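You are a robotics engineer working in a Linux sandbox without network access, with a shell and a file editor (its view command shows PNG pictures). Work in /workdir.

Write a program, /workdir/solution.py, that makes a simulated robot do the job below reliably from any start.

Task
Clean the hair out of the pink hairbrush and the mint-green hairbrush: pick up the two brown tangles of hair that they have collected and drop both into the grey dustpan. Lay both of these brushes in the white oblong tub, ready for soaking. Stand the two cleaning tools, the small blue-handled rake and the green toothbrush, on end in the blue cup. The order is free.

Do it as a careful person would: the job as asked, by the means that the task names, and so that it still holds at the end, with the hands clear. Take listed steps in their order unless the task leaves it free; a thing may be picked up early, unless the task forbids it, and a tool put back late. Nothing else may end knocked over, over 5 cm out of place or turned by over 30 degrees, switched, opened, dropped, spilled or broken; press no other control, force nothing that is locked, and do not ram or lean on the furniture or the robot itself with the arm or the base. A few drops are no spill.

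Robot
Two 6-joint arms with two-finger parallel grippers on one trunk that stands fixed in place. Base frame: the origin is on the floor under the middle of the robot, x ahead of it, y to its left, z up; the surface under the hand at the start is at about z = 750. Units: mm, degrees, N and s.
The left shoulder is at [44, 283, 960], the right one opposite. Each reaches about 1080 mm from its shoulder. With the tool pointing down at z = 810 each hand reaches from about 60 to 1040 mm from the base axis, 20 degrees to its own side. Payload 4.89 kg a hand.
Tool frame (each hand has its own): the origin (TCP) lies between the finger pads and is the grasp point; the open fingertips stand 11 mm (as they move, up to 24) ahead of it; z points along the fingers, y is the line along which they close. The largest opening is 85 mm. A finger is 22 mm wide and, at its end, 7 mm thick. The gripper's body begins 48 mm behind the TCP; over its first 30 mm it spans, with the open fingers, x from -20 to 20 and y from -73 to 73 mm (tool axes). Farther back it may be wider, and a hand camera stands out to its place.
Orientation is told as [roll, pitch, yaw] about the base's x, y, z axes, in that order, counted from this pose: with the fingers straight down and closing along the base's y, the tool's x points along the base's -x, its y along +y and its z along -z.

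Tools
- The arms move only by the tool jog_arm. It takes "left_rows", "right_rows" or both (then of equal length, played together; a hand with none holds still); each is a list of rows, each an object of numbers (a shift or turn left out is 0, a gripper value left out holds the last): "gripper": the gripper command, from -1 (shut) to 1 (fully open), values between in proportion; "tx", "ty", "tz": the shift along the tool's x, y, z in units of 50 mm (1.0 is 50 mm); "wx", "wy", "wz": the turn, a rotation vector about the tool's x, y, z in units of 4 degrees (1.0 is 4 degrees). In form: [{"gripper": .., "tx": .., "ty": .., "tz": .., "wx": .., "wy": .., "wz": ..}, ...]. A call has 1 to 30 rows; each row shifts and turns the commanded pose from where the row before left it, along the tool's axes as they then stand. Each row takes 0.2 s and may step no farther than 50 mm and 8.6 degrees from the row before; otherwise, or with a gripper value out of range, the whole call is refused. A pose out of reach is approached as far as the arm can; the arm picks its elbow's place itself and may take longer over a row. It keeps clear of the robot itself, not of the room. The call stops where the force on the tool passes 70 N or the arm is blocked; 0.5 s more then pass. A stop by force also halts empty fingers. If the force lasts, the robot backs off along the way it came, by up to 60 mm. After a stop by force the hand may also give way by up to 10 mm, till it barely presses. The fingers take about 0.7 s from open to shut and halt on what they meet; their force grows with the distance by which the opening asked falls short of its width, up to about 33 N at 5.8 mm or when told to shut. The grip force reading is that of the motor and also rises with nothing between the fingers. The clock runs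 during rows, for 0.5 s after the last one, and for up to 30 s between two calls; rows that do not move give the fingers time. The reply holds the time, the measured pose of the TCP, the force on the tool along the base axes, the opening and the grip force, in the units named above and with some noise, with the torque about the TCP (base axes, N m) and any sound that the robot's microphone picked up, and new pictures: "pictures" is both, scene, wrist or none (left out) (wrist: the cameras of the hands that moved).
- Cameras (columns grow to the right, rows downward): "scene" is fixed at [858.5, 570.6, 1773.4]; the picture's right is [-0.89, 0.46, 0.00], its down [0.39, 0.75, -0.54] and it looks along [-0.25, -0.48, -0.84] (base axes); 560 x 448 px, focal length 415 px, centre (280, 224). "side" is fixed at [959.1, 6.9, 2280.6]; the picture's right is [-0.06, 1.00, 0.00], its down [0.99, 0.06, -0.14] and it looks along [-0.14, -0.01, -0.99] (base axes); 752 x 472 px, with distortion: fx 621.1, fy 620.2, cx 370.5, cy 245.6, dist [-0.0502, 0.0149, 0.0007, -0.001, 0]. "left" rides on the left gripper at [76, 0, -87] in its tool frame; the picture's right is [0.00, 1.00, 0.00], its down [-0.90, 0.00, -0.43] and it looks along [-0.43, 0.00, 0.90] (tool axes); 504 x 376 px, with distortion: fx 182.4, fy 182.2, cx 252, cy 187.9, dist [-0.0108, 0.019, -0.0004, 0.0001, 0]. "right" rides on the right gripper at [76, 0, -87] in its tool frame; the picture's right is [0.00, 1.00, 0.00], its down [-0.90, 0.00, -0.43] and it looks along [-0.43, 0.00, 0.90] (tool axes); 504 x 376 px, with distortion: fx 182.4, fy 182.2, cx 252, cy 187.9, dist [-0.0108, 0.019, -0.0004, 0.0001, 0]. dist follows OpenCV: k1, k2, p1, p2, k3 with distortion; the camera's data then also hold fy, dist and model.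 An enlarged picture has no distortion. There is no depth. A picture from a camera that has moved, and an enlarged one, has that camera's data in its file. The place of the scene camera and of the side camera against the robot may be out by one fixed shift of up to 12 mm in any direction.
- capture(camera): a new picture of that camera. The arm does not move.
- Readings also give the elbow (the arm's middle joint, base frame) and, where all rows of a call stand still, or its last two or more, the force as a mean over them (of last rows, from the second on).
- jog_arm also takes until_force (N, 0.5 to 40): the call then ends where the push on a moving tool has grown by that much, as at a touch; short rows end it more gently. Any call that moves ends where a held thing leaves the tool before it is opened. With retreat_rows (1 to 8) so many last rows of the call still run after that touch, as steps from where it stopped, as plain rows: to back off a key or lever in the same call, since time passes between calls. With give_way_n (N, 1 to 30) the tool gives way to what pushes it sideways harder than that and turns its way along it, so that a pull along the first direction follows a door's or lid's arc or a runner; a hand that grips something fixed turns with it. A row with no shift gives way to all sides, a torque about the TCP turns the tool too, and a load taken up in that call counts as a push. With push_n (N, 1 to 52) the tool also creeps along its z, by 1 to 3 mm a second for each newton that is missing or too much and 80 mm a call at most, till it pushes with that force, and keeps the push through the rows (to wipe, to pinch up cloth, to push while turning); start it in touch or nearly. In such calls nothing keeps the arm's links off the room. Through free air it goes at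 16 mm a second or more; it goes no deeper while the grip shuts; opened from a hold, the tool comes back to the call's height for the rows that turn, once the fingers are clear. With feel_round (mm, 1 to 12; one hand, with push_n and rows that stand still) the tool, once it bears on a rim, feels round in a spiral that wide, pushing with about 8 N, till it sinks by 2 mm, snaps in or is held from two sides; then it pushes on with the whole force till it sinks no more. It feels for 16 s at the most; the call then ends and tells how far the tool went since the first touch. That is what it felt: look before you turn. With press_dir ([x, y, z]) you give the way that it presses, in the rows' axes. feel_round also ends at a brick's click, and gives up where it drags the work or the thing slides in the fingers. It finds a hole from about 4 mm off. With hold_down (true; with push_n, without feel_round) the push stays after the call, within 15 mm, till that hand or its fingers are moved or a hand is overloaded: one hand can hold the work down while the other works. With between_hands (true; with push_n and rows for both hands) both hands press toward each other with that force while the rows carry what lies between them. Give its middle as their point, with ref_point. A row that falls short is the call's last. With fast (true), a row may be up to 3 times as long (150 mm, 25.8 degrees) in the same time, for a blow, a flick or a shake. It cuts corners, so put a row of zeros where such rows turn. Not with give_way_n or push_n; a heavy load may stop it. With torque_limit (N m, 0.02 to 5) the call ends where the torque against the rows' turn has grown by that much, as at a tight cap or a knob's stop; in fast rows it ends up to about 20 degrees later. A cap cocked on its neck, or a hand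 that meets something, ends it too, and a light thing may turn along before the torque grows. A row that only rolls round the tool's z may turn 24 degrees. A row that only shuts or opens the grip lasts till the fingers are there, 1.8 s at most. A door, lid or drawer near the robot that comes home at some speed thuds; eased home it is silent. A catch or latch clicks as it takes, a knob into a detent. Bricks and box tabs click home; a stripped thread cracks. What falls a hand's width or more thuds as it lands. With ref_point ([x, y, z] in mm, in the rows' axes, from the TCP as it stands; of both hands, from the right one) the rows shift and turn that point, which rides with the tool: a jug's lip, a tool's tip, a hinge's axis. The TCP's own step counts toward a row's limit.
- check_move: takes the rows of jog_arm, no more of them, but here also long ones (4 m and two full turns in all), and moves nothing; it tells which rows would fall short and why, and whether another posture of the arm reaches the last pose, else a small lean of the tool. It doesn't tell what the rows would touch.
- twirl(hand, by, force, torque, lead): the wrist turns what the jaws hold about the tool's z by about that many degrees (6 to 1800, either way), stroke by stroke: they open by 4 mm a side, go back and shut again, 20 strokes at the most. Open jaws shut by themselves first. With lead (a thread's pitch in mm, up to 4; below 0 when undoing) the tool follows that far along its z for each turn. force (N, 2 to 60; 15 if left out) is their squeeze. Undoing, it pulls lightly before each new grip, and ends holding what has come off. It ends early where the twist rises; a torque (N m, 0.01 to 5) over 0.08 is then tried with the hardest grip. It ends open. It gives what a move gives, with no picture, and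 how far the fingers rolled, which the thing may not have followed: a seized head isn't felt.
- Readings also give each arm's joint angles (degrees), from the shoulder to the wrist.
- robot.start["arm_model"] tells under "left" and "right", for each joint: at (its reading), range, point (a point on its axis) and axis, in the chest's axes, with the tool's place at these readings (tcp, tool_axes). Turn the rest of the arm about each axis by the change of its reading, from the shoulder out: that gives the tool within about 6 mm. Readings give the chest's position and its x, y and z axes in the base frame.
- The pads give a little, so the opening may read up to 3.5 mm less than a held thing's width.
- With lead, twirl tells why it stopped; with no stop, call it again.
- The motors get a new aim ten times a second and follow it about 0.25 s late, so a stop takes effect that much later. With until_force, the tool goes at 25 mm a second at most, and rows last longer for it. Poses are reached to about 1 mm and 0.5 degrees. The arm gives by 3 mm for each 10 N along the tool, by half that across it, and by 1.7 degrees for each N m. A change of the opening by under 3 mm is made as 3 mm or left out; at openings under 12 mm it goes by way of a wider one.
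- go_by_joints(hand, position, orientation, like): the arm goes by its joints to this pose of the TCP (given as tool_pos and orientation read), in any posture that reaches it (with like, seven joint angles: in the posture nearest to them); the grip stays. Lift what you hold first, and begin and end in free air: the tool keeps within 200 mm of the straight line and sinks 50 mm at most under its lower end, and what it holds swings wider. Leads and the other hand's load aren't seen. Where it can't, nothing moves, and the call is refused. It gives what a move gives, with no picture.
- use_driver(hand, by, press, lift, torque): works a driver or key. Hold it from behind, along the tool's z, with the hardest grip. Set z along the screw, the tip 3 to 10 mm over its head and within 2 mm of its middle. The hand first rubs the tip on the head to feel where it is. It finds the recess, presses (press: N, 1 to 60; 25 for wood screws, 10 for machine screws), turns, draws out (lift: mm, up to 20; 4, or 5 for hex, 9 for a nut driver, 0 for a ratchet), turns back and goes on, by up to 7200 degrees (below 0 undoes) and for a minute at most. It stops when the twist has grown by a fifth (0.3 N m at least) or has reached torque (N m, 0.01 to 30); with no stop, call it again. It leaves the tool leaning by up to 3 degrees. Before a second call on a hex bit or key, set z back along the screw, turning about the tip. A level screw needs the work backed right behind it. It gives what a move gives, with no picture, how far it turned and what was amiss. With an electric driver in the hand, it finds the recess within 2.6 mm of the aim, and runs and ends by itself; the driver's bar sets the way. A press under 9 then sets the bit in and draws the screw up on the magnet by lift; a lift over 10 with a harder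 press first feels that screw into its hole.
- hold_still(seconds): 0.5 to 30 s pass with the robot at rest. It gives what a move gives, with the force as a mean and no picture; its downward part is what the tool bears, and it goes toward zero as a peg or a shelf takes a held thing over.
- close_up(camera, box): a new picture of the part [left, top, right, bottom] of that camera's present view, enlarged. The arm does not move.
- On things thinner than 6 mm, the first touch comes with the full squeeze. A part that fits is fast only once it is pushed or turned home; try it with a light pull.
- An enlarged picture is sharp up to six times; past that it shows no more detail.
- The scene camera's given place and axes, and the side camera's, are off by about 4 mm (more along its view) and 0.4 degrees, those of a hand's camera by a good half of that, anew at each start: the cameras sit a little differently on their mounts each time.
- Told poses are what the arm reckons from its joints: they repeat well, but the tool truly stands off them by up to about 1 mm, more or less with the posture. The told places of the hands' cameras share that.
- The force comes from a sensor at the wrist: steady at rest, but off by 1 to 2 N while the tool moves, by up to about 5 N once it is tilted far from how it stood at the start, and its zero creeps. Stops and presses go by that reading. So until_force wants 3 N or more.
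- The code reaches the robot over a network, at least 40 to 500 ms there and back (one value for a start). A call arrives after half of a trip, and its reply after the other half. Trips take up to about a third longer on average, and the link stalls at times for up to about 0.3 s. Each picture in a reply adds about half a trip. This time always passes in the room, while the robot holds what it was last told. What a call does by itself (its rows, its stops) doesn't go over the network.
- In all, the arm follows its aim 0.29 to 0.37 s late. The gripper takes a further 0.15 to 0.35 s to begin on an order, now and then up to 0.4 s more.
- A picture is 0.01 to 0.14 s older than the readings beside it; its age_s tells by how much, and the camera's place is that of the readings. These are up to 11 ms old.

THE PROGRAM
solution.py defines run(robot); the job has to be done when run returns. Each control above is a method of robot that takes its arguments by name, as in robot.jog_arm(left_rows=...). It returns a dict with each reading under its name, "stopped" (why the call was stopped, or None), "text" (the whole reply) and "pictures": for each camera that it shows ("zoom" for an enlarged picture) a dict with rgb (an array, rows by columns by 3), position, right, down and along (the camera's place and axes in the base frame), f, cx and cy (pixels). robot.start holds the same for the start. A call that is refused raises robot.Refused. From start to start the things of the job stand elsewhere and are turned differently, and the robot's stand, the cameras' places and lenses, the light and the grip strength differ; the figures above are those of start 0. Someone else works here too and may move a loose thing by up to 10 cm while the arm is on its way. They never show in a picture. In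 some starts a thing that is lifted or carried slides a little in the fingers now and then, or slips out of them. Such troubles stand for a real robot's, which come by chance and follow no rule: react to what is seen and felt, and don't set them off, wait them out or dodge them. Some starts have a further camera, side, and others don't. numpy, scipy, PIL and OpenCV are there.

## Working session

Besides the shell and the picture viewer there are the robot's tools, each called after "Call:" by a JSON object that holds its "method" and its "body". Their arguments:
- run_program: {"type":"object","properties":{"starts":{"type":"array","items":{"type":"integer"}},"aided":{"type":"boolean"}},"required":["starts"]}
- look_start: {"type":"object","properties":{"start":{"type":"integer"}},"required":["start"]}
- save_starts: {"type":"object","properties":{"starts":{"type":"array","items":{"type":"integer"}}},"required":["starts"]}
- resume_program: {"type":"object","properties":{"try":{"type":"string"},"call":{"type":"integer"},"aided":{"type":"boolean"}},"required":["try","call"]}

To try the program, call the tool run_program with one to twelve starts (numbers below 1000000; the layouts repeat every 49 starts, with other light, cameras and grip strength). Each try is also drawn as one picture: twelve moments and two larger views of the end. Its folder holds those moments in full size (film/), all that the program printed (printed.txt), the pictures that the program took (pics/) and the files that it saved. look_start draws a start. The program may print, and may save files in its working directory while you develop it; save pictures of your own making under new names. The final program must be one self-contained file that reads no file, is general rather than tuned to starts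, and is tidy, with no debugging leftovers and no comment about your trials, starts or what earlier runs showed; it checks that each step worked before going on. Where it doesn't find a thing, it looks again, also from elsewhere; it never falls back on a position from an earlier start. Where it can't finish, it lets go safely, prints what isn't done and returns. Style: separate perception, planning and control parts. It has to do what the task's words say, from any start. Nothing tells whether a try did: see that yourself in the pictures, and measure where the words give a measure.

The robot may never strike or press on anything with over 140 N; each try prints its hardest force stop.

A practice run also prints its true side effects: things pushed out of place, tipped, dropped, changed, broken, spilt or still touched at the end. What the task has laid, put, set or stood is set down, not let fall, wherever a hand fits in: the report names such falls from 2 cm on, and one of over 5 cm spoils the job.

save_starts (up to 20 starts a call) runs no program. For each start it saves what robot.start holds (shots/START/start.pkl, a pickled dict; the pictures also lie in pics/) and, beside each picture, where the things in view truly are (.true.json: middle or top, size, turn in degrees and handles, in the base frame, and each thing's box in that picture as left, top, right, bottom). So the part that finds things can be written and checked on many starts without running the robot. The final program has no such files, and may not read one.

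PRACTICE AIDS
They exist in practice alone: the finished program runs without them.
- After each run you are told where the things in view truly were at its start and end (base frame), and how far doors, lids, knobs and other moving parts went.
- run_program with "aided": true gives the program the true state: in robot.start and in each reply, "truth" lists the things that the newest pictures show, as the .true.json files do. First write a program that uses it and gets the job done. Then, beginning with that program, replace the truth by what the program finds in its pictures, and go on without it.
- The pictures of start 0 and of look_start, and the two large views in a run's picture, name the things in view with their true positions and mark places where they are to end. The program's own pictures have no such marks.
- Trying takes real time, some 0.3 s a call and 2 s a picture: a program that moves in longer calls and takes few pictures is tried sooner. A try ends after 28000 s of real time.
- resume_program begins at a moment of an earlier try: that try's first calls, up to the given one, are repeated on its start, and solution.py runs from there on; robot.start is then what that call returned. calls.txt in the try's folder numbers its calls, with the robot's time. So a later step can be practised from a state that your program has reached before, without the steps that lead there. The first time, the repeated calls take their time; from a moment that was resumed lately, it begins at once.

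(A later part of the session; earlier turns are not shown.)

```bash
cd /workdir && sed -n 260,285p src/c_planning.py; cat dev/tail.py; cat dev/lg.sh; ls runs | tail -14
```

```text
        """States between two ends: raised, and drawn in where they are far out, else bowed out round the shoulder."""
        is_far = np.linalg.norm(ends[:, :3] - shoulder, axis=1, keepdims=True) > 650
        first, last = vias = ends.copy()
        vias[:, :2] += swerve * is_far * unit(shoulder[:2] - ends[:, :2])
        vias[:, 2] = np.maximum(vias[:, 2], ends[:, 2].min() + lift)
        middle = vias.mean(axis=0)
        middle[:2] += swerve * ~is_far.any() * unit(middle[:2] - shoulder[:2])
        legs = []
        for a, b in itertools.pairwise([ends[0], first, middle, last, ends[1]]):
            count = int(np.ceil(max(np.linalg.norm(b[:3] - a[:3]) / 15, np.linalg.norm(b[3:] - a[3:]) / 4)))
            legs.append(np.linspace(a, b, count, endpoint=False))
        return np.vstack(legs + [ends[1:]])

    def viewpoints(self, point, distance):
        """Ways of one hand, each a single pose, from which its camera sees a point from above and from two sides."""
        options = []
        for hand in HANDS:
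            tilt, extra = lattice(range(0, 51, 10), (0, 70, 140)).T
            tools = turn("z", self.arms[hand].bearing(point)) @ turn("y", -tilt) @ DOWN
            tools = moved(tools, point - (distance + extra)[:, None] * tools[:, :3, 2])
            options.append([self._best([hand], approach(tools @ shift(*offset, 0), 0, 0), 0.5 * tilt + 0.1 * extra, OPEN, ())
                            for offset in ((-70, 0), (-20, 80), (-20, -80))])
        ways = min(options, key=lambda option: sum(way.cost if way else 100 for way in option))
        return [way for way in ways if way]

    # ---- tangles


# ---------------- development harness ----------------
import pickle, time, sys, traceback
_N={PINK:PINK,MINT:MINT,RAKE:'brush-cleaning rake',TOOTHBRUSH:'old toothbrush',TUB:'soaking tub',DUSTPAN:'dustpan',CUP:'plastic cup'}
_L=[];_S=[];_T={};_J=[None];_t0=time.time()
def _log(*a):
    j=_J[0]; _L.append('%6.1f %4.0f '%(j.hands.reading['t'] if j else 0,time.time()-_t0)+' '.join(str(x) for x in a))
_print=print
def print(*a): _log('PRINT',*a); _print(str(a[0])[:160])
def _stack(): return '/'.join(f.name for f in traceback.extract_stack() if f.name in('survey','pinch','drop_in_dustpan','draw_nearer','pick_up','put_down','leave_in_cup','let_go_safely','home_in','park','feel','withdraw','hover','search','press_on','stop_holding','search_tangles','look_into_cup'))
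def _short(t): return (t.get('centre',t.get('top')),t.get('yaw'),t.get('tilt'))
class _Spy:
    def __init__(s,r): s._r=r; s.start=r.start; s.Refused=r.Refused; s.n=0
    def __getattr__(s,name):
        def call(**kw):
            r=getattr(s._r,name)(**kw); s.n+=1; j=_J[0]
            if name in('capture','close_up'):
                p=dict(list(r['pictures'].values())[0]);h=kw['camera']
                p.update(cam=h,truth=r.get('truth'),tag=_stack(),call=s.n,load=(j.load.way.hand,j.load.name,j.load.pose) if j.load else None,poses=dict(j.scene.poses),counter=j.scene.counter)
                if h in HANDS: p.update(tool=j.hands.tool(h),opening=j.hands.opening(h))
                p['rgb']=np.asarray(p['rgb'],np.uint8); _S.append(p)
                _log('#%d'%s.n,name,h,p['tag'],'shot',len(_S)-1)
                for t in r.get('truth') or []:
                    o=_T.get(t['name'])
                    if 'top' in t and o: t=dict(t,centre=t['top'][:2]+[787.])
                    if o and np.abs(np.subtract(_short(o)[0],_short(t)[0]))[:2 if 'tub' in t['name'] else 3].max()>2: _log('      TRUTH',t['name'],_short(t))
                    _T[t['name']]=t
            else:
                h='left' if 'left_rows' in kw else 'right'; rows=kw.get(h+'_rows',[])
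                _log('#%d'%s.n,name[:3],h[0],len(rows),_stack(),r[h+'_tool_pos'],[round(x) for x in r[h+'_orientation']],'w',r[h+'_gripper_width'],'F',r[h+'_wrist_force'],r['stopped'] or '',*[(k,v) for k,v in r.items() if 'sound' in k or 'heard' in k or 'micro' in k])
            return r
        return call
def _err(name,pose):
    t=_T.get(_N[name])
    if not t: return ''
    c=_short(t)[0]; d=inverse(flat(c[0],c[1],0 if name==CUP else t['yaw']+180*(name==TOOTHBRUSH)))@pose; per={TUB:180,CUP:1e-9}.get(name,360)
    return 'err %.1f %.1f %.1f'%(d[0,3],d[1,3],(yaw_of(d)+per/2)%per-per/2)
_locate=locate
def locate(views,name,*a,**k):
    f=_locate(views,name,*a,**k); pose,score=f
    if sys._getframe(1).f_code.co_name!='is_unmoved': _log('      locate',name,pose[:3,3].round(),round(yaw_of(pose)),'score %.2f'%score,_err(name,pose))
    return f
_lp=locate_propped
def locate_propped(views,name,*a,**k):
    f=_lp(views,name,*a,**k); pose,score=f; _log('      propped',name,pose[:3,3].round(),round(yaw_of(pose)),'pitch %d'%np.degrees(np.arcsin(-pose[2,0])),'score %.2f'%score,_err(name,pose)); return f
_fih=slid_pose
def slid_pose(view,name,tool,held,*a):
    pose=_fih(view,name,tool,held,*a)
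    if pose is None: return pose
    d=inverse(held)@pose; t=_T.get(_N[name])
    e='' if not t else 'tilt true %d fit %d'%(t['tilt'],np.degrees(np.arccos((tool@pose)[2,2])))
    _log('      SLID',name,d[:3,3].round(1),'pitch %.1f'%np.degrees(np.arctan2(d[0,2],d[0,0])),e); return pose
_ft=Scene.find_tangles
def _ft2(s,*a,**k):
    f=_ft(s,*a,**k); _log('      tangles',[(t.point.round().astype(int).tolist(),*t[1:]) for t in f],'true',[np.int_(_T[n]['centre']).tolist() for n in _T if 'tangle' in n]); return f
Scene.find_tangles=_ft2
_ji=Job.__init__
def _ji2(s,r): _ji(s,r); _J[0]=s; _log('camera',{h:e.round(1).tolist() for h,e in s.hands.camera_errors.items()})
Job.__init__=_ji2
_run=run
def run(robot):
    try: _run(_Spy(robot))
    except BaseException: _log(traceback.format_exc()); raise
    finally:
        open('log.txt','w').write('\n'.join(_L)+'\n'); pickle.dump(_S,open('shots.pkl','wb'))
_sl=Scene.is_unmoved
def _sl2(s,v,n):
    r=_sl(s,v,n)
    if not r: _log('      MOVED',n)
    return r
Scene.is_unmoved=_sl2
_fs=Scene.find_standing
def _fs2(s,v):
    _fs(s,v); _log('      standing',{n:round(yaw_of(p)) for n,p in s.standing.items()})
Scene.find_standing=_fs2
#!/bin/bash
# usage: lg.sh run from to
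awk -v a=$2 -v b=$3 '$1>=a && $1<=b' /workdir/runs/$1/log.txt | grep -v " survey \|/park\|survey/" | sed -E 's/^ *([0-9.]+) +[0-9]+ +/\1 /; s/hairbrush//; s/the commanded pose is now the measured one//; s/ jog / /; s/, / /g; s/\/home_in//' | cut -c1-${4:-190}
017_start13
018_start23
019_start1
019_start10
019_start13
019_start14
019_start15
019_start19
019_start23
019_start25
019_start29
019_start31
019_start5
019_start8
```

```bash
cd /workdir && for r in runs/019_start14 runs/019_start5 runs/019_start23; do echo == $r; grep -n -E "PRINT|MOVED|SLID" $r/log.txt | cut -c1-220; done
```

```text
== runs/019_start14
77: 117.1  413 PRINT hair tangle: it is no longer where it was
186: 282.6  803       SLID pink hairbrush [3.5 0.  2.6] pitch -13.6 tilt true 11 fit 20
188: 282.6  803 PRINT pink hairbrush: no way to put it down
190: 286.6  811 PRINT letting go: it is not in the fingers
256: 387.3 1018       SLID rake [ 0.1 -0.7 -2.5] pitch 9.3 tilt true 0 fit 9
353: 514.5 1252 PRINT The job is done.
== runs/019_start5
66:  91.1  318 PRINT hair tangle: it stayed behind
289: 393.5  921 PRINT The job is done.
== runs/019_start23
55:  78.1  295       MOVED mint hairbrush
62:  84.7  309       MOVED mint hairbrush
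119: 170.8  551       SLID mint hairbrush [-0.1  1.4 -1. ] pitch 5.7 tilt true 12 fit 16
229: 316.8  807 PRINT toothbrush: it is not in the fingers
271: 373.4  917       SLID toothbrush [-4.8  1.   1.3] pitch 3.9 tilt true 174 fit 4
332: 445.9 1046 PRINT The job is done.
```

```bash
cd /workdir && dev/lg.sh 019_start14 85 150; echo ......; dev/lg.sh 019_start14 255 345
```

```text
85.8 #42 r 17 draw_nearer/press_on [912.5 -42.0 803.2] [-11 28 175] w 0.0 F [2.7 -2.3 4.9] 
89.9 #43 r 8 draw_nearer/withdraw [881.9 -52.7 899.2] [-11 28 175] w 0.0 F [0.7 -0.8 -0.3] 
92.2 #44 r 1 draw_nearer [882.0 -52.7 899.4] [-11 28 175] w 85.3 F [0.9 -0.9 -0.4] 
94.2 #45 capture right draw_nearer shot 15
94.2 TRUTH round hair tangle ([852.0 -44.0 755.0] None None)
94.2 TRUTH pink  ([972.0 -35.0 764.0] -165.0 0)
94.2 locate pink  [974. -34. 750.] -166 score 1.01 err -2.8 -0.7 -0.6
100.7 #47 l 21 press_on [960.9 28.4 876.4] [26 50 151] w 85.3 F [-0.3 0.8 0.9] 
105.8 #48 capture left press_on shot 16
105.8 locate pink  [971. -36. 750.] -165 score 0.95 err 1.3 0.8 0.2
105.8 #49 l 5 press_on/hover [981.6 -18.4 807.5] [26 51 151] w 0.0 F [0.8 1.2 0.9] 
108.9 #50 capture left press_on shot 17
108.9 #51 l 5 press_on/feel [977.5 -23.3 785.8] [26 51 151] w 0.0 F [0.4 1.1 0.5] 
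111.2 #52 l 3 press_on [977.5 -23.1 785.3] [26 51 151] w 0.0 F [-0.8 -0.6 6.8] 
112.5 #53 r 18 pinch [880.2 -64.7 898.8] [0 -5 30] w 85.3 F [0.4 -0.3 -0.3] 
117.1 #54 capture right pinch shot 18
117.1 PRINT hair tangle: it is no longer where it was
117.1 #55 l 8 let_go_safely/stop_holding [957.6 26.1 870.5] [26 50 151] w 0.0 F [0.4 1.1 0.3] 
132.4 locate tub [899. 508. 750.] 104 score 1.06 err -4.1 1.0 0.4
132.4 locate dustpan [ 620. -116.  750.] 87 score 0.99 err -1.7 -1.4 0.0
132.4 locate cup [ 958. -234.  750.] 6 score 0.97 err 1.1 1.1 0.0
132.4 locate mint  [925. 136. 750.] -78 score 0.77 err -2.5 1.0 -0.4
132.4 locate pink  [973. -34. 750.] -165 score 0.89 err -0.8 -0.6 -0.4
132.4 locate rake [535. 408. 750.] 108 score 0.79 err -43.1 -0.4 179.7
132.4 locate toothbrush [684. 206. 750.] 14 score 0.79 err -1.0 0.8 -0.5
132.4 tangles [([654 -65 760] 'dustpan') ([854 -45 756] None)] true [[852 -44 755] [651 -66 759]]
......
256.2 #122 r 1 put_down [860.7 -15.5 870.8] [0 -30 90] w 85.3 F [1.7 0.7 -0.9] 
257.9 #123 capture right put_down shot 44
257.9 TRUTH pink  ([859.0 -3.0 764.0] -91.0 0)
257.9 locate pink  [862.   0. 750.] -90 score 0.93 err -3.1 2.6 1.4
266.1 #125 l 18 pick_up [859.4 32.8 878.9] [0 20 90] w 85.3 F [-0.5 0.2 0.7] 
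270.4 #126 capture left pick_up shot 45
270.4 locate pink  [861.  -2. 750.] -90 score 1.03 err -0.9 1.5 1.4
270.4 #127 l 5 pick_up/hover [861.9 12.3 802.0] [0 20 91] w 44.3 F [-0.7 0.3 1.1] 
273.1 #128 capture left pick_up shot 46
273.1 #129 l 6 pick_up/feel [860.4 12.7 777.2] [0 20 90] w 44.3 F [-0.8 0.7 0.8] 
275.7 #130 l 1 pick_up [860.4 12.8 777.2] [0 20 90] w 20.9 F [0.0 0.4 0.6] 
277.3 #131 l 7 pick_up/withdraw [860.1 30.9 880.0] [0 20 91] w 20.9 F [-0.8 0.3 0.6] 
279.4 #132 l 11 put_down [811.7 506.8 952.0] [16 20 110] w 18.0 F [-0.3 0.5 0.2] 
282.6 #133 capture left put_down shot 47
282.6 TRUTH pink  ([811.0 489.0 935.0] -75.0 11)
282.6 SLID pink  [3.5 0.  2.6] pitch -13.6 tilt true 11 fit 20
282.6 locate tub [900. 503. 750.] 105 score 0.97 err 0.9 0.4 -0.3
282.6 PRINT pink : no way to put it down
282.6 #134 l 11 let_go_safely [858.4 30.0 878.3] [0 20 90] w 0.0 F [-0.8 0.1 1.0] stopped in row 11 (left hand): the held thing left the tool; 
286.6 PRINT letting go: it is not in the fingers
289.8 TRUTH pink  ([986.0 65.0 764.0] -50.0 0)
297.9 locate tub [900. 504. 750.] 105 score 1.05 err 0.3 0.9 0.0
297.9 locate dustpan [ 621. -115.  750.] 87 score 0.90 err -0.8 -1.7 -0.2
297.9 locate cup [ 958. -234.  750.] -2 score 0.95 err 1.0 0.5 0.0
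297.9 locate mint  [932. 516. 750.] -73 score 0.78 err -4.1 0.5 -0.2
297.9 locate pink  [987.  66. 750.] -49 score 0.90 err -0.1 1.8 1.0
297.9 locate rake [548. 368. 750.] -72 score 0.83 err -0.9 -0.3 0.1
297.9 locate toothbrush [683. 204. 750.] 15 score 0.88 err -1.8 -0.1 -0.1
297.9 tangles [([653 -66 760] 'dustpan') ([582 -63 760] 'dustpan')] true [[582 -67 759] [651 -66 759]]
320.5 locate pink  [987.  65. 750.] -49 score 1.01 err 0.6 1.1 0.9
320.5 propped pink  [987.  65. 750.] -49 pitch 0 score 1.01 err 0.2 1.0 1.1
320.5 #153 l 20 pick_up [959.0 97.5 877.4] [0 30 131] w 85.3 F [-0.4 0.1 1.2] 
339.2 #154 capture left pick_up shot 58
339.2 locate pink  [987.  66. 750.] -49 score 1.00 err -0.7 1.3 1.3
339.2 #155 l 5 pick_up/hover [975.8 77.6 802.6] [0 30 131] w 44.3 F [-0.7 0.3 1.1] 
342.0 #156 capture left pick_up shot 59
342.0 #157 l 6 pick_up/feel [976.2 78.3 775.9] [0 30 131] w 44.3 F [-0.8 0.4 0.4] 
344.6 #158 l 1 pick_up [976.2 78.2 776.2] [0 30 131] w 20.9 F [-0.5 0.2 0.7] 
```

Call:
{"method": "run_program", "body": {"starts": [49,51,52,53,55,56,58,60,61,65,66,67], "aided": true}}

```text
start 49: the program ran to its end; ended at 533 s after 213 calls; force stops 0; side effects: none; picture: runs/020_start49/film.png
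truly, at the start (base frame, mm): round hair tangle middle [908.0, -377.0, 781.0]; dustpan middle [547.0, -15.0, 782.0], turned -3.0 degrees; long hair tangle middle [874.0, -37.0, 794.0]; pink hairbrush middle [820.0, -348.0, 764.0], turned -19.0 degrees; soaking tub top [832.0, 279.0, 753.0], turned -45.0 degrees; mint hairbrush middle [852.0, -16.0, 764.0], turned -33.0 degrees; brush-cleaning rake middle [485.0, 385.0, 757.0], turned 32.0 degrees; plastic cup middle [1047.0, -305.0, 800.0], turned 63.0 degrees; old toothbrush middle [516.0, 304.0, 758.0], turned -171.0 degrees; soaking tub middle [832.0, 279.0, 787.0], turned -45.0 degrees
truly, at the end (base frame, mm): round hair tangle middle [588.0, -59.0, 759.0]; dustpan middle [547.0, -15.0, 782.0], turned -3.0 degrees; long hair tangle middle [580.0, 13.0, 759.0]; pink hairbrush middle [806.0, 252.0, 768.0], turned -45.0 degrees; soaking tub top [832.0, 279.0, 753.0], turned -45.0 degrees; mint hairbrush middle [856.0, 302.0, 768.0], turned -46.0 degrees; brush-cleaning rake middle [1061.0, -305.0, 813.0], turned -178.0 degrees; plastic cup middle [1047.0, -305.0, 800.0], turned 63.0 degrees; old toothbrush middle [1057.0, -306.0, 846.0], turned 1.0 degrees
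truly, parts that move: top right table drawer slides from 0 (shut) to 344 (open) mm: 0 at the start, 0 to 0 on the way, 0 at the end; centre table drawer slides from 0 (shut) to 344 (open) mm: 0 at the start, 0 to 0 on the way, 0 at the end
toothbrush: it is not in the fingers
The job is done.

start 51: the program ran to its end; ended at 342 s after 150 calls; force stops 0; side effects: none; picture: runs/020_start51/film.png
truly, at the start (base frame, mm): round hair tangle middle [860.0, -234.0, 781.0]; dustpan middle [418.0, -332.0, 782.0], turned 1.0 degrees; long hair tangle middle [808.0, -55.0, 794.0]; pink hairbrush middle [770.0, -256.0, 764.0], turned 12.0 degrees; soaking tub top [480.0, -43.0, 753.0], turned -29.0 degrees; mint hairbrush middle [834.0, -73.0, 764.0], turned 156.0 degrees; brush-cleaning rake middle [505.0, 271.0, 757.0], turned -96.0 degrees; plastic cup middle [774.0, -378.0, 800.0], turned -80.0 degrees; old toothbrush middle [348.0, 204.0, 758.0], turned 34.0 degrees; soaking tub middle [480.0, -43.0, 787.0], turned -29.0 degrees
truly, at the end (base frame, mm): round hair tangle middle [463.0, -375.0, 759.0]; dustpan middle [418.0, -332.0, 782.0], turned 1.0 degrees; long hair tangle middle [450.0, -298.0, 759.0]; pink hairbrush middle [462.0, -74.0, 768.0], turned -30.0 degrees; soaking tub top [480.0, -43.0, 753.0], turned -29.0 degrees; mint hairbrush middle [498.0, -11.0, 768.0], turned -30.0 degrees; brush-cleaning rake middle [782.0, -386.0, 812.0], turned 132.0 degrees; plastic cup middle [774.0, -378.0, 800.0], turned -80.0 degrees; old toothbrush middle [793.0, -373.0, 841.0], turned -9.0 degrees
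truly, parts that move: top right table drawer slides from 0 (shut) to 344 (open) mm: 0 at the start, 0 to 0 on the way, 0 at the end; middle right table drawer slides from 0 (shut) to 344 (open) mm: 0 at the start, 0 to 0 on the way, 0 at the end; centre table drawer slides from 0 (shut) to 344 (open) mm: 0 at the start, 0 to 0 on the way, 0 at the end; top left table drawer slides from 0 (shut) to 344 (open) mm: 0 at the start, 0 to 0 on the way, 0 at the end
The job is done.

start 52: the program ran to its end; ended at 530 s after 246 calls; force stops 0; side effects: none; picture: runs/020_start52/film.png
truly, at the start (base frame, mm): round hair tangle middle [1070.0, -189.0, 781.0]; dustpan middle [580.0, -62.0, 782.0], turned -90.0 degrees; long hair tangle middle [1054.0, 152.0, 794.0]; pink hairbrush middle [1077.0, -97.0, 764.0], turned -96.0 degrees; soaking tub top [725.0, 326.0, 753.0], turned 177.0 degrees; mint hairbrush middle [1025.0, 139.0, 764.0], turned 35.0 degrees; brush-cleaning rake middle [489.0, 354.0, 757.0], turned -161.0 degrees; plastic cup middle [742.0, -324.0, 800.0], turned 175.0 degrees; old toothbrush middle [475.0, 135.0, 758.0], turned 1.0 degrees; soaking tub middle [725.0, 326.0, 787.0], turned 177.0 degrees
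truly, at the end (base frame, mm): round hair tangle middle [524.0, -105.0, 759.0]; dustpan middle [580.0, -62.0, 782.0], turned -90.0 degrees; long hair tangle middle [634.0, -103.0, 759.0]; pink hairbrush middle [727.0, 366.0, 768.0], turned 176.0 degrees; soaking tub top [725.0, 326.0, 753.0], turned 177.0 degrees; mint hairbrush middle [726.0, 288.0, 768.0], turned -3.0 degrees; brush-cleaning rake middle [750.0, -332.0, 812.0], turned 138.0 degrees; plastic cup middle [742.0, -324.0, 800.0], turned 175.0 degrees; old toothbrush middle [749.0, -328.0, 844.0], turned -41.0 degrees
truly, parts that move: centre table drawer slides from 0 (shut) to 344 (open) mm: 0 at the start, 0 to 0 on the way, 0 at the end; top right table drawer slides from 0 (shut) to 344 (open) mm: 0 at the start, 0 to 0 on the way, 0 at the end; top left table drawer slides from 0 (shut) to 344 (open) mm: 0 at the start, 0 to 0 on the way, 0 at the end
hair tangle: it is no longer where it was
mint hairbrush: no way to put it down
The job is done.

start 53: the program ran to its end; ended at 398 s after 192 calls; force stops 0; side effects: none; picture: runs/020_start53/film.png
truly, at the start (base frame, mm): round hair tangle middle [663.0, -370.0, 781.0]; dustpan middle [380.0, -12.0, 782.0], turned -90.0 degrees; long hair tangle middle [774.0, 67.0, 794.0]; pink hairbrush middle [696.0, -284.0, 764.0], turned -112.0 degrees; soaking tub top [691.0, 301.0, 753.0], turned -180.0 degrees; mint hairbrush middle [772.0, 35.0, 764.0], turned 97.0 degrees; brush-cleaning rake middle [293.0, 280.0, 757.0], turned 10.0 degrees; plastic cup middle [497.0, -251.0, 800.0], turned 128.0 degrees; old toothbrush middle [302.0, 209.0, 758.0], turned -174.0 degrees; soaking tub middle [691.0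, 301.0, 787.0], turned -180.0 degrees
truly, at the end (base frame, mm): round hair tangle middle [428.0, -52.0, 759.0]; dustpan middle [380.0, -12.0, 782.0], turned -90.0 degrees; long hair tangle middle [345.0, -54.0, 759.0]; pink hairbrush middle [691.0, 256.0, 768.0], turned -1.0 degrees; soaking tub top [691.0, 301.0, 753.0], turned -180.0 degrees; mint hairbrush middle [693.0, 335.0, 768.0], turned 1.0 degrees; brush-cleaning rake middle [505.0, -261.0, 812.0], turned 128.0 degrees; plastic cup middle [497.0, -251.0, 800.0], turned 128.0 degrees; old toothbrush middle [500.0, -260.0, 846.0], turned -51.0 degrees; sponge middle [550.0, 750.0, 766.0]
truly, parts that move: top right table drawer slides from 0 (shut) to 344 (open) mm: 0 at the start, 0 to 0 on the way, 0 at the end; middle right table drawer slides from 0 (shut) to 344 (open) mm: 0 at the start, 0 to 0 on the way, 0 at the end; centre table drawer slides from 0 (shut) to 344 (open) mm: 0 at the start, 0 to 0 on the way, 0 at the end
The job is done.

start 55: the program ran to its end; ended at 373 s after 179 calls; force stops 0; side effects: none; picture: runs/020_start55/film.png
truly, at the start (base frame, mm): round hair tangle middle [777.0, -176.0, 781.0]; dustpan middle [529.0, -1.0, 782.0], turned 82.0 degrees; long hair tangle middle [977.0, 203.0, 794.0]; pink hairbrush middle [848.0, -117.0, 764.0], turned -141.0 degrees; soaking tub top [704.0, 422.0, 753.0], turned -1.0 degrees; mint hairbrush middle [981.0, 235.0, 764.0], turned -87.0 degrees; brush-cleaning rake middle [610.0, 273.0, 757.0], turned 17.0 degrees; plastic cup middle [876.0, -262.0, 800.0], turned -171.0 degrees; old toothbrush middle [472.0, 358.0, 758.0], turned -161.0 degrees
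truly, at the end (base frame, mm): round hair tangle middle [591.0, 39.0, 762.0]; dustpan middle [529.0, -1.0, 782.0], turned 82.0 degrees; long hair tangle middle [481.0, 48.0, 759.0]; pink hairbrush middle [703.0, 387.0, 768.0], turned -3.0 degrees; soaking tub top [704.0, 422.0, 753.0], turned -1.0 degrees; mint hairbrush middle [702.0, 458.0, 768.0], turned -5.0 degrees; brush-cleaning rake middle [888.0, -263.0, 812.0], turned -179.0 degrees; plastic cup middle [876.0, -262.0, 800.0], turned -171.0 degrees; old toothbrush middle [885.0, -265.0, 845.0], turned 6.0 degrees
truly, parts that move: top right table drawer slides from 0 (shut) to 344 (open) mm: 0 at the start, 0 to 0 on the way, 0 at the end; centre table drawer slides from 0 (shut) to 344 (open) mm: 0 at the start, 0 to 0 on the way, 0 at the end
The job is done.

start 56: the program ran to its end; ended at 749 s after 330 calls; force stops 0; side effects: none; picture: runs/020_start56/film.png
truly, at the start (base frame, mm): round hair tangle middle [850.0, -355.0, 781.0]; dustpan middle [558.0, -43.0, 782.0], turned 9.0 degrees; long hair tangle middle [927.0, 16.0, 794.0]; pink hairbrush middle [863.0, -263.0, 764.0], turned -99.0 degrees; soaking tub top [859.0, 463.0, 753.0], turned -40.0 degrees; mint hairbrush middle [908.0, 40.0, 764.0], turned -40.0 degrees; brush-cleaning rake middle [634.0, 371.0, 757.0], turned 69.0 degrees; plastic cup middle [1062.0, -299.0, 800.0], turned -62.0 degrees; old toothbrush middle [701.0, 223.0, 758.0], turned 161.0 degrees
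truly, at the end (base frame, mm): round hair tangle middle [603.0, -80.0, 759.0]; dustpan middle [558.0, -43.0, 782.0], turned 9.0 degrees; long hair tangle middle [581.0, -10.0, 758.0]; pink hairbrush middle [835.0, 434.0, 768.0], turned -40.0 degrees; soaking tub top [859.0, 463.0, 753.0], turned -40.0 degrees; mint hairbrush middle [881.0, 488.0, 768.0], turned -42.0 degrees; brush-cleaning rake middle [1075.0, -298.0, 812.0], turned -174.0 degrees; plastic cup middle [1062.0, -299.0, 800.0], turned -62.0 degrees; old toothbrush middle [1076.0, -323.0, 839.0], turned -31.0 degrees
truly, parts that move: top right table drawer slides from 0 (shut) to 344 (open) mm: 0 at the start, 0 to 0 on the way, 0 at the end; centre table drawer slides from 0 (shut) to 344 (open) mm: 0 at the start, 0 to 0 on the way, 0 at the end
mint hairbrush: no way to put it down
mint hairbrush: no way to put it down
mint hairbrush: no way to put it down
toothbrush: it is not in the fingers
The job is done.

start 58: the program ran to its end; ended at 411 s after 188 calls; force stops 0; side effects: none; picture: runs/020_start58/film.png
truly, at the start (base frame, mm): round hair tangle middle [919.0, -112.0, 781.0]; dustpan middle [580.0, -12.0, 782.0], turned -90.0 degrees; long hair tangle middle [1044.0, 138.0, 794.0]; pink hairbrush middle [840.0, -161.0, 764.0], turned 30.0 degrees; soaking tub top [755.0, 318.0, 753.0], turned -1.0 degrees; mint hairbrush middle [1023.0, 114.0, 764.0], turned 60.0 degrees; brush-cleaning rake middle [521.0, 318.0, 757.0], turned -92.0 degrees; plastic cup middle [824.0, -313.0, 800.0], turned 161.0 degrees; old toothbrush middle [444.0, 267.0, 758.0], turned -90.0 degrees
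truly, at the end (base frame, mm): round hair tangle middle [535.0, -52.0, 761.0]; dustpan middle [580.0, -12.0, 782.0], turned -90.0 degrees; long hair tangle middle [637.0, -57.0, 759.0]; pink hairbrush middle [757.0, 284.0, 768.0], turned 179.0 degrees; soaking tub top [755.0, 318.0, 753.0], turned -1.0 degrees; mint hairbrush middle [754.0, 356.0, 768.0], turned 0.0 degrees; brush-cleaning rake middle [835.0, -322.0, 813.0], turned 139.0 degrees; plastic cup middle [824.0, -313.0, 800.0], turned 161.0 degrees; old toothbrush middle [844.0, -308.0, 841.0], turned -15.0 degrees
truly, parts that move: top right table drawer slides from 0 (shut) to 344 (open) mm: 0 at the start, 0 to 0 on the way, 0 at the end
pink hairbrush: it is not in the fingers
The job is done.

start 60: the program ran to its end; ended at 360 s after 167 calls; force stops 0; side effects: none; picture: runs/020_start60/film.png
truly, at the start (base frame, mm): round hair tangle middle [959.0, -140.0, 781.0]; dustpan middle [419.0, -228.0, 782.0], turned 71.0 degrees; long hair tangle middle [823.0, -42.0, 794.0]; pink hairbrush middle [868.0, -157.0, 764.0], turned 10.0 degrees; soaking tub top [693.0, 170.0, 753.0], turned -66.0 degrees; mint hairbrush middle [792.0, -37.0, 764.0], turned 1.0 degrees; brush-cleaning rake middle [453.0, 350.0, 757.0], turned -140.0 degrees; plastic cup middle [787.0, -332.0, 800.0], turned -149.0 degrees; old toothbrush middle [330.0, 145.0, 758.0], turned 0.0 degrees; soaking tub middle [693.0, 170.0, 787.0], turned -66.0 degrees
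truly, at the end (base frame, mm): round hair tangle middle [466.0, -202.0, 759.0]; dustpan middle [419.0, -228.0, 782.0], turned 71.0 degrees; long hair tangle middle [394.0, -183.0, 760.0]; pink hairbrush middle [725.0, 183.0, 768.0], turned 116.0 degrees; soaking tub top [693.0, 170.0, 753.0], turned -66.0 degrees; mint hairbrush middle [664.0, 157.0, 768.0], turned -65.0 degrees; brush-cleaning rake middle [798.0, -339.0, 812.0], turned 140.0 degrees; plastic cup middle [787.0, -332.0, 800.0], turned -149.0 degrees; old toothbrush middle [806.0, -325.0, 841.0], turned -7.0 degrees
truly, parts that move: top right table drawer slides from 0 (shut) to 344 (open) mm: 0 at the start, 0 to 0 on the way, 0 at the end; centre table drawer slides from 0 (shut) to 344 (open) mm: 0 at the start, 0 to 0 on the way, 0 at the end
The job is done.

start 61: the program ran to its end; ended at 349 s after 170 calls; force stops 0; side effects: none; picture: runs/020_start61/film.png
truly, at the start (base frame, mm): round hair tangle middle [679.0, -143.0, 781.0]; dustpan middle [480.0, -12.0, 782.0], turned -90.0 degrees; long hair tangle middle [887.0, 46.0, 794.0]; pink hairbrush middle [769.0, -163.0, 764.0], turned 167.0 degrees; soaking tub top [801.0, 389.0, 753.0], turned 9.0 degrees; mint hairbrush middle [910.0, 26.0, 764.0], turned 151.0 degrees; brush-cleaning rake middle [399.0, 309.0, 757.0], turned 110.0 degrees; plastic cup middle [589.0, -302.0, 800.0], turned -160.0 degrees; old toothbrush middle [325.0, 54.0, 758.0], turned -85.0 degrees
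truly, at the end (base frame, mm): round hair tangle middle [451.0, -63.0, 759.0]; dustpan middle [480.0, -12.0, 782.0], turned -90.0 degrees; long hair tangle middle [525.0, -45.0, 759.0]; pink hairbrush middle [794.0, 425.0, 768.0], turned 7.0 degrees; soaking tub top [801.0, 389.0, 753.0], turned 9.0 degrees; mint hairbrush middle [806.0, 355.0, 768.0], turned 10.0 degrees; brush-cleaning rake middle [588.0, -302.0, 812.0], turned 139.0 degrees; plastic cup middle [580.0, -297.0, 800.0], turned -162.0 degrees; old toothbrush middle [584.0, -304.0, 844.0], turned -38.0 degrees
truly, parts that move: top right table drawer slides from 0 (shut) to 344 (open) mm: 0 at the start, 0 to 0 on the way, 0 at the end; middle right table drawer slides from 0 (shut) to 344 (open) mm: 0 at the start, 0 to 0 on the way, 0 at the end
The job is done.

start 65: the program ran to its end; ended at 316 s after 166 calls; force stops 0; side effects: none; picture: runs/020_start65/film.png
truly, at the start (base frame, mm): round hair tangle middle [863.0, -266.0, 781.0]; dustpan middle [500.0, -218.0, 782.0], turned -88.0 degrees; long hair tangle middle [824.0, -98.0, 794.0]; pink hairbrush middle [771.0, -269.0, 764.0], turned 1.0 degrees; soaking tub top [582.0, 121.0, 753.0], turned 74.0 degrees; mint hairbrush middle [810.0, -70.0, 764.0], turned -53.0 degrees; brush-cleaning rake middle [369.0, 322.0, 757.0], turned -70.0 degrees; plastic cup middle [986.0, -360.0, 800.0], turned 87.0 degrees; old toothbrush middle [341.0, 113.0, 758.0], turned 69.0 degrees; soaking tub middle [582.0, 121.0, 787.0], turned 74.0 degrees
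truly, at the end (base frame, mm): round hair tangle middle [458.0, -260.0, 759.0]; dustpan middle [500.0, -218.0, 782.0], turned -88.0 degrees; long hair tangle middle [540.0, -267.0, 759.0]; pink hairbrush middle [552.0, 126.0, 768.0], turned 74.0 degrees; soaking tub top [582.0, 121.0, 753.0], turned 74.0 degrees; mint hairbrush middle [620.0, 110.0, 768.0], turned 73.0 degrees; brush-cleaning rake middle [997.0, -360.0, 812.0], turned -176.0 degrees; plastic cup middle [986.0, -360.0, 800.0], turned 87.0 degrees; old toothbrush middle [994.0, -362.0, 844.0], turned 0.0 degrees
truly, parts that move: centre table drawer slides from 0 (shut) to 344 (open) mm: 0 at the start, 0 to 0 on the way, 0 at the end; top right table drawer slides from 0 (shut) to 344 (open) mm: 0 at the start, 0 to 0 on the way, 0 at the end; middle right table drawer slides from 0 (shut) to 344 (open) mm: 0 at the start, 0 to 0 on the way, 0 at the end
The job is done.

start 66: the program ran to its end; ended at 344 s after 181 calls; force stops 0; side effects: none; picture: runs/020_start66/film.png
truly, at the start (base frame, mm): round hair tangle middle [947.0, 22.0, 781.0]; dustpan middle [430.0, -62.0, 782.0], turned -90.0 degrees; long hair tangle middle [779.0, -74.0, 794.0]; pink hairbrush middle [949.0, -70.0, 764.0], turned 90.0 degrees; soaking tub top [753.0, 155.0, 753.0], turned 82.0 degrees; mint hairbrush middle [748.0, -70.0, 764.0], turned 5.0 degrees; brush-cleaning rake middle [346.0, 221.0, 757.0], turned -3.0 degrees; plastic cup middle [734.0, -262.0, 800.0], turned 98.0 degrees; old toothbrush middle [495.0, 251.0, 758.0], turned -47.0 degrees; soaking tub middle [753.0, 155.0, 787.0], turned 82.0 degrees
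truly, at the end (base frame, mm): round hair tangle middle [388.0, -103.0, 759.0]; dustpan middle [430.0, -62.0, 782.0], turned -90.0 degrees; long hair tangle middle [466.0, -104.0, 758.0]; pink hairbrush middle [793.0, 150.0, 768.0], turned 84.0 degrees; soaking tub top [753.0, 155.0, 753.0], turned 82.0 degrees; mint hairbrush middle [724.0, 159.0, 768.0], turned -96.0 degrees; brush-cleaning rake middle [745.0, -261.0, 812.0], turned -167.0 degrees; plastic cup middle [734.0, -262.0, 800.0], turned 98.0 degrees; old toothbrush middle [747.0, -278.0, 841.0], turned -19.0 degrees
truly, parts that move: top right table drawer slides from 0 (shut) to 344 (open) mm: 0 at the start, 0 to 0 on the way, 0 at the end; centre table drawer slides from 0 (shut) to 344 (open) mm: 0 at the start, 0 to 0 on the way, 0 at the end
The job is done.

start 67: the program ran to its end; ended at 461 s after 199 calls; force stops 0; side effects: none; picture: runs/020_start67/film.png
truly, at the start (base frame, mm): round hair tangle middle [793.0, -269.0, 781.0]; dustpan middle [614.0, -253.0, 782.0], turned 92.0 degrees; long hair tangle middle [838.0, 66.0, 794.0]; pink hairbrush middle [859.0, -334.0, 764.0], turned 135.0 degrees; soaking tub top [937.0, 230.0, 753.0], turned -177.0 degrees; mint hairbrush middle [868.0, 55.0, 764.0], turned 170.0 degrees; brush-cleaning rake middle [596.0, 334.0, 757.0], turned -44.0 degrees; plastic cup middle [1118.0, -319.0, 800.0], turned 80.0 degrees; old toothbrush middle [500.0, 156.0, 758.0], turned -89.0 degrees; soaking tub middle [937.0, 230.0, 787.0], turned -177.0 degrees
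truly, at the end (base frame, mm): round hair tangle middle [664.0, -212.0, 759.0]; dustpan middle [614.0, -253.0, 782.0], turned 92.0 degrees; long hair tangle middle [557.0, -212.0, 759.0]; pink hairbrush middle [942.0, 266.0, 768.0], turned 3.0 degrees; soaking tub top [937.0, 230.0, 753.0], turned -177.0 degrees; mint hairbrush middle [939.0, 195.0, 768.0], turned -177.0 degrees; brush-cleaning rake middle [1128.0, -320.0, 811.0], turned 179.0 degrees; plastic cup middle [1118.0, -319.0, 800.0], turned 80.0 degrees; old toothbrush middle [1126.0, -323.0, 844.0], turned -5.0 degrees
truly, parts that move: top right table drawer slides from 0 (shut) to 344 (open) mm: 0 at the start, 0 to 0 on the way, 0 at the end; centre table drawer slides from 0 (shut) to 344 (open) mm: 0 at the start, 0 to 0 on the way, 0 at the end; middle right table drawer slides from 0 (shut) to 344 (open) mm: 0 at the start, 0 to 0 on the way, 0 at the end
The job is done.
```

```bash
cd /workdir; for r in runs/020_start52 runs/020_start56 runs/020_start61 runs/020_start49 runs/020_start58; do echo == $r; grep -n -E "PRINT|MOVED|SLID|TRUTH plastic" $r/log.txt | cut -c1-220; done
```

```text
== runs/020_start52
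90: 147.4  378 PRINT hair tangle: it is no longer where it was
153: 236.2  643       SLID mint hairbrush [-1.9  1.5 -1.1] pitch 6.7 tilt true 20 fit 21
155: 236.2  644 PRINT mint hairbrush: no way to put it down
347: 529.7 1232 PRINT The job is done.
== runs/020_start56
98: 157.7  468       SLID mint hairbrush [-1.3  2.7 -1. ] pitch 6.4 tilt true 19 fit 20
104: 162.0  475 PRINT mint hairbrush: no way to put it down
154: 251.1  641       SLID mint hairbrush [-0.3  1.1 -1.2] pitch 6.2 tilt true 23 fit 20
160: 255.3  650 PRINT mint hairbrush: no way to put it down
210: 342.7  821       SLID mint hairbrush [-0.5  1.  -1.4] pitch 7.7 tilt true 15 fit 21
216: 346.9  831 PRINT mint hairbrush: no way to put it down
362: 585.8 1234 PRINT toothbrush: it is not in the fingers
420: 676.8 1404       MOVED toothbrush
475: 749.4 1525 PRINT The job is done.
== runs/020_start61
139: 219.4  570       SLID rake [  3.2  -1.1 -25.7] pitch 27.0 tilt true 75 fit 91
151: 229.9  589       TRUTH plastic cup ([580.0, -297.0, 800.0], -162.0, 0)
152: 229.9  590       SLID rake [-11.2   1.1  11.5] pitch -13.9 tilt true 65 fit 67
241: 348.7  797 PRINT The job is done.
== runs/020_start49
117: 220.4  584       SLID pink hairbrush [ 2.1  1.6 -0.6] pitch 3.1 tilt true 5 fit 2
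164: 303.9  728       SLID rake [ 6.8 -0.3 -1. ] pitch 2.6 tilt true 4 fit 2
218: 385.8  861 PRINT toothbrush: it is not in the fingers
300: 532.5 1119 PRINT The job is done.
== runs/020_start58
128: 202.1  544 PRINT pink hairbrush: it is not in the fingers
267: 410.7  924 PRINT The job is done.
```

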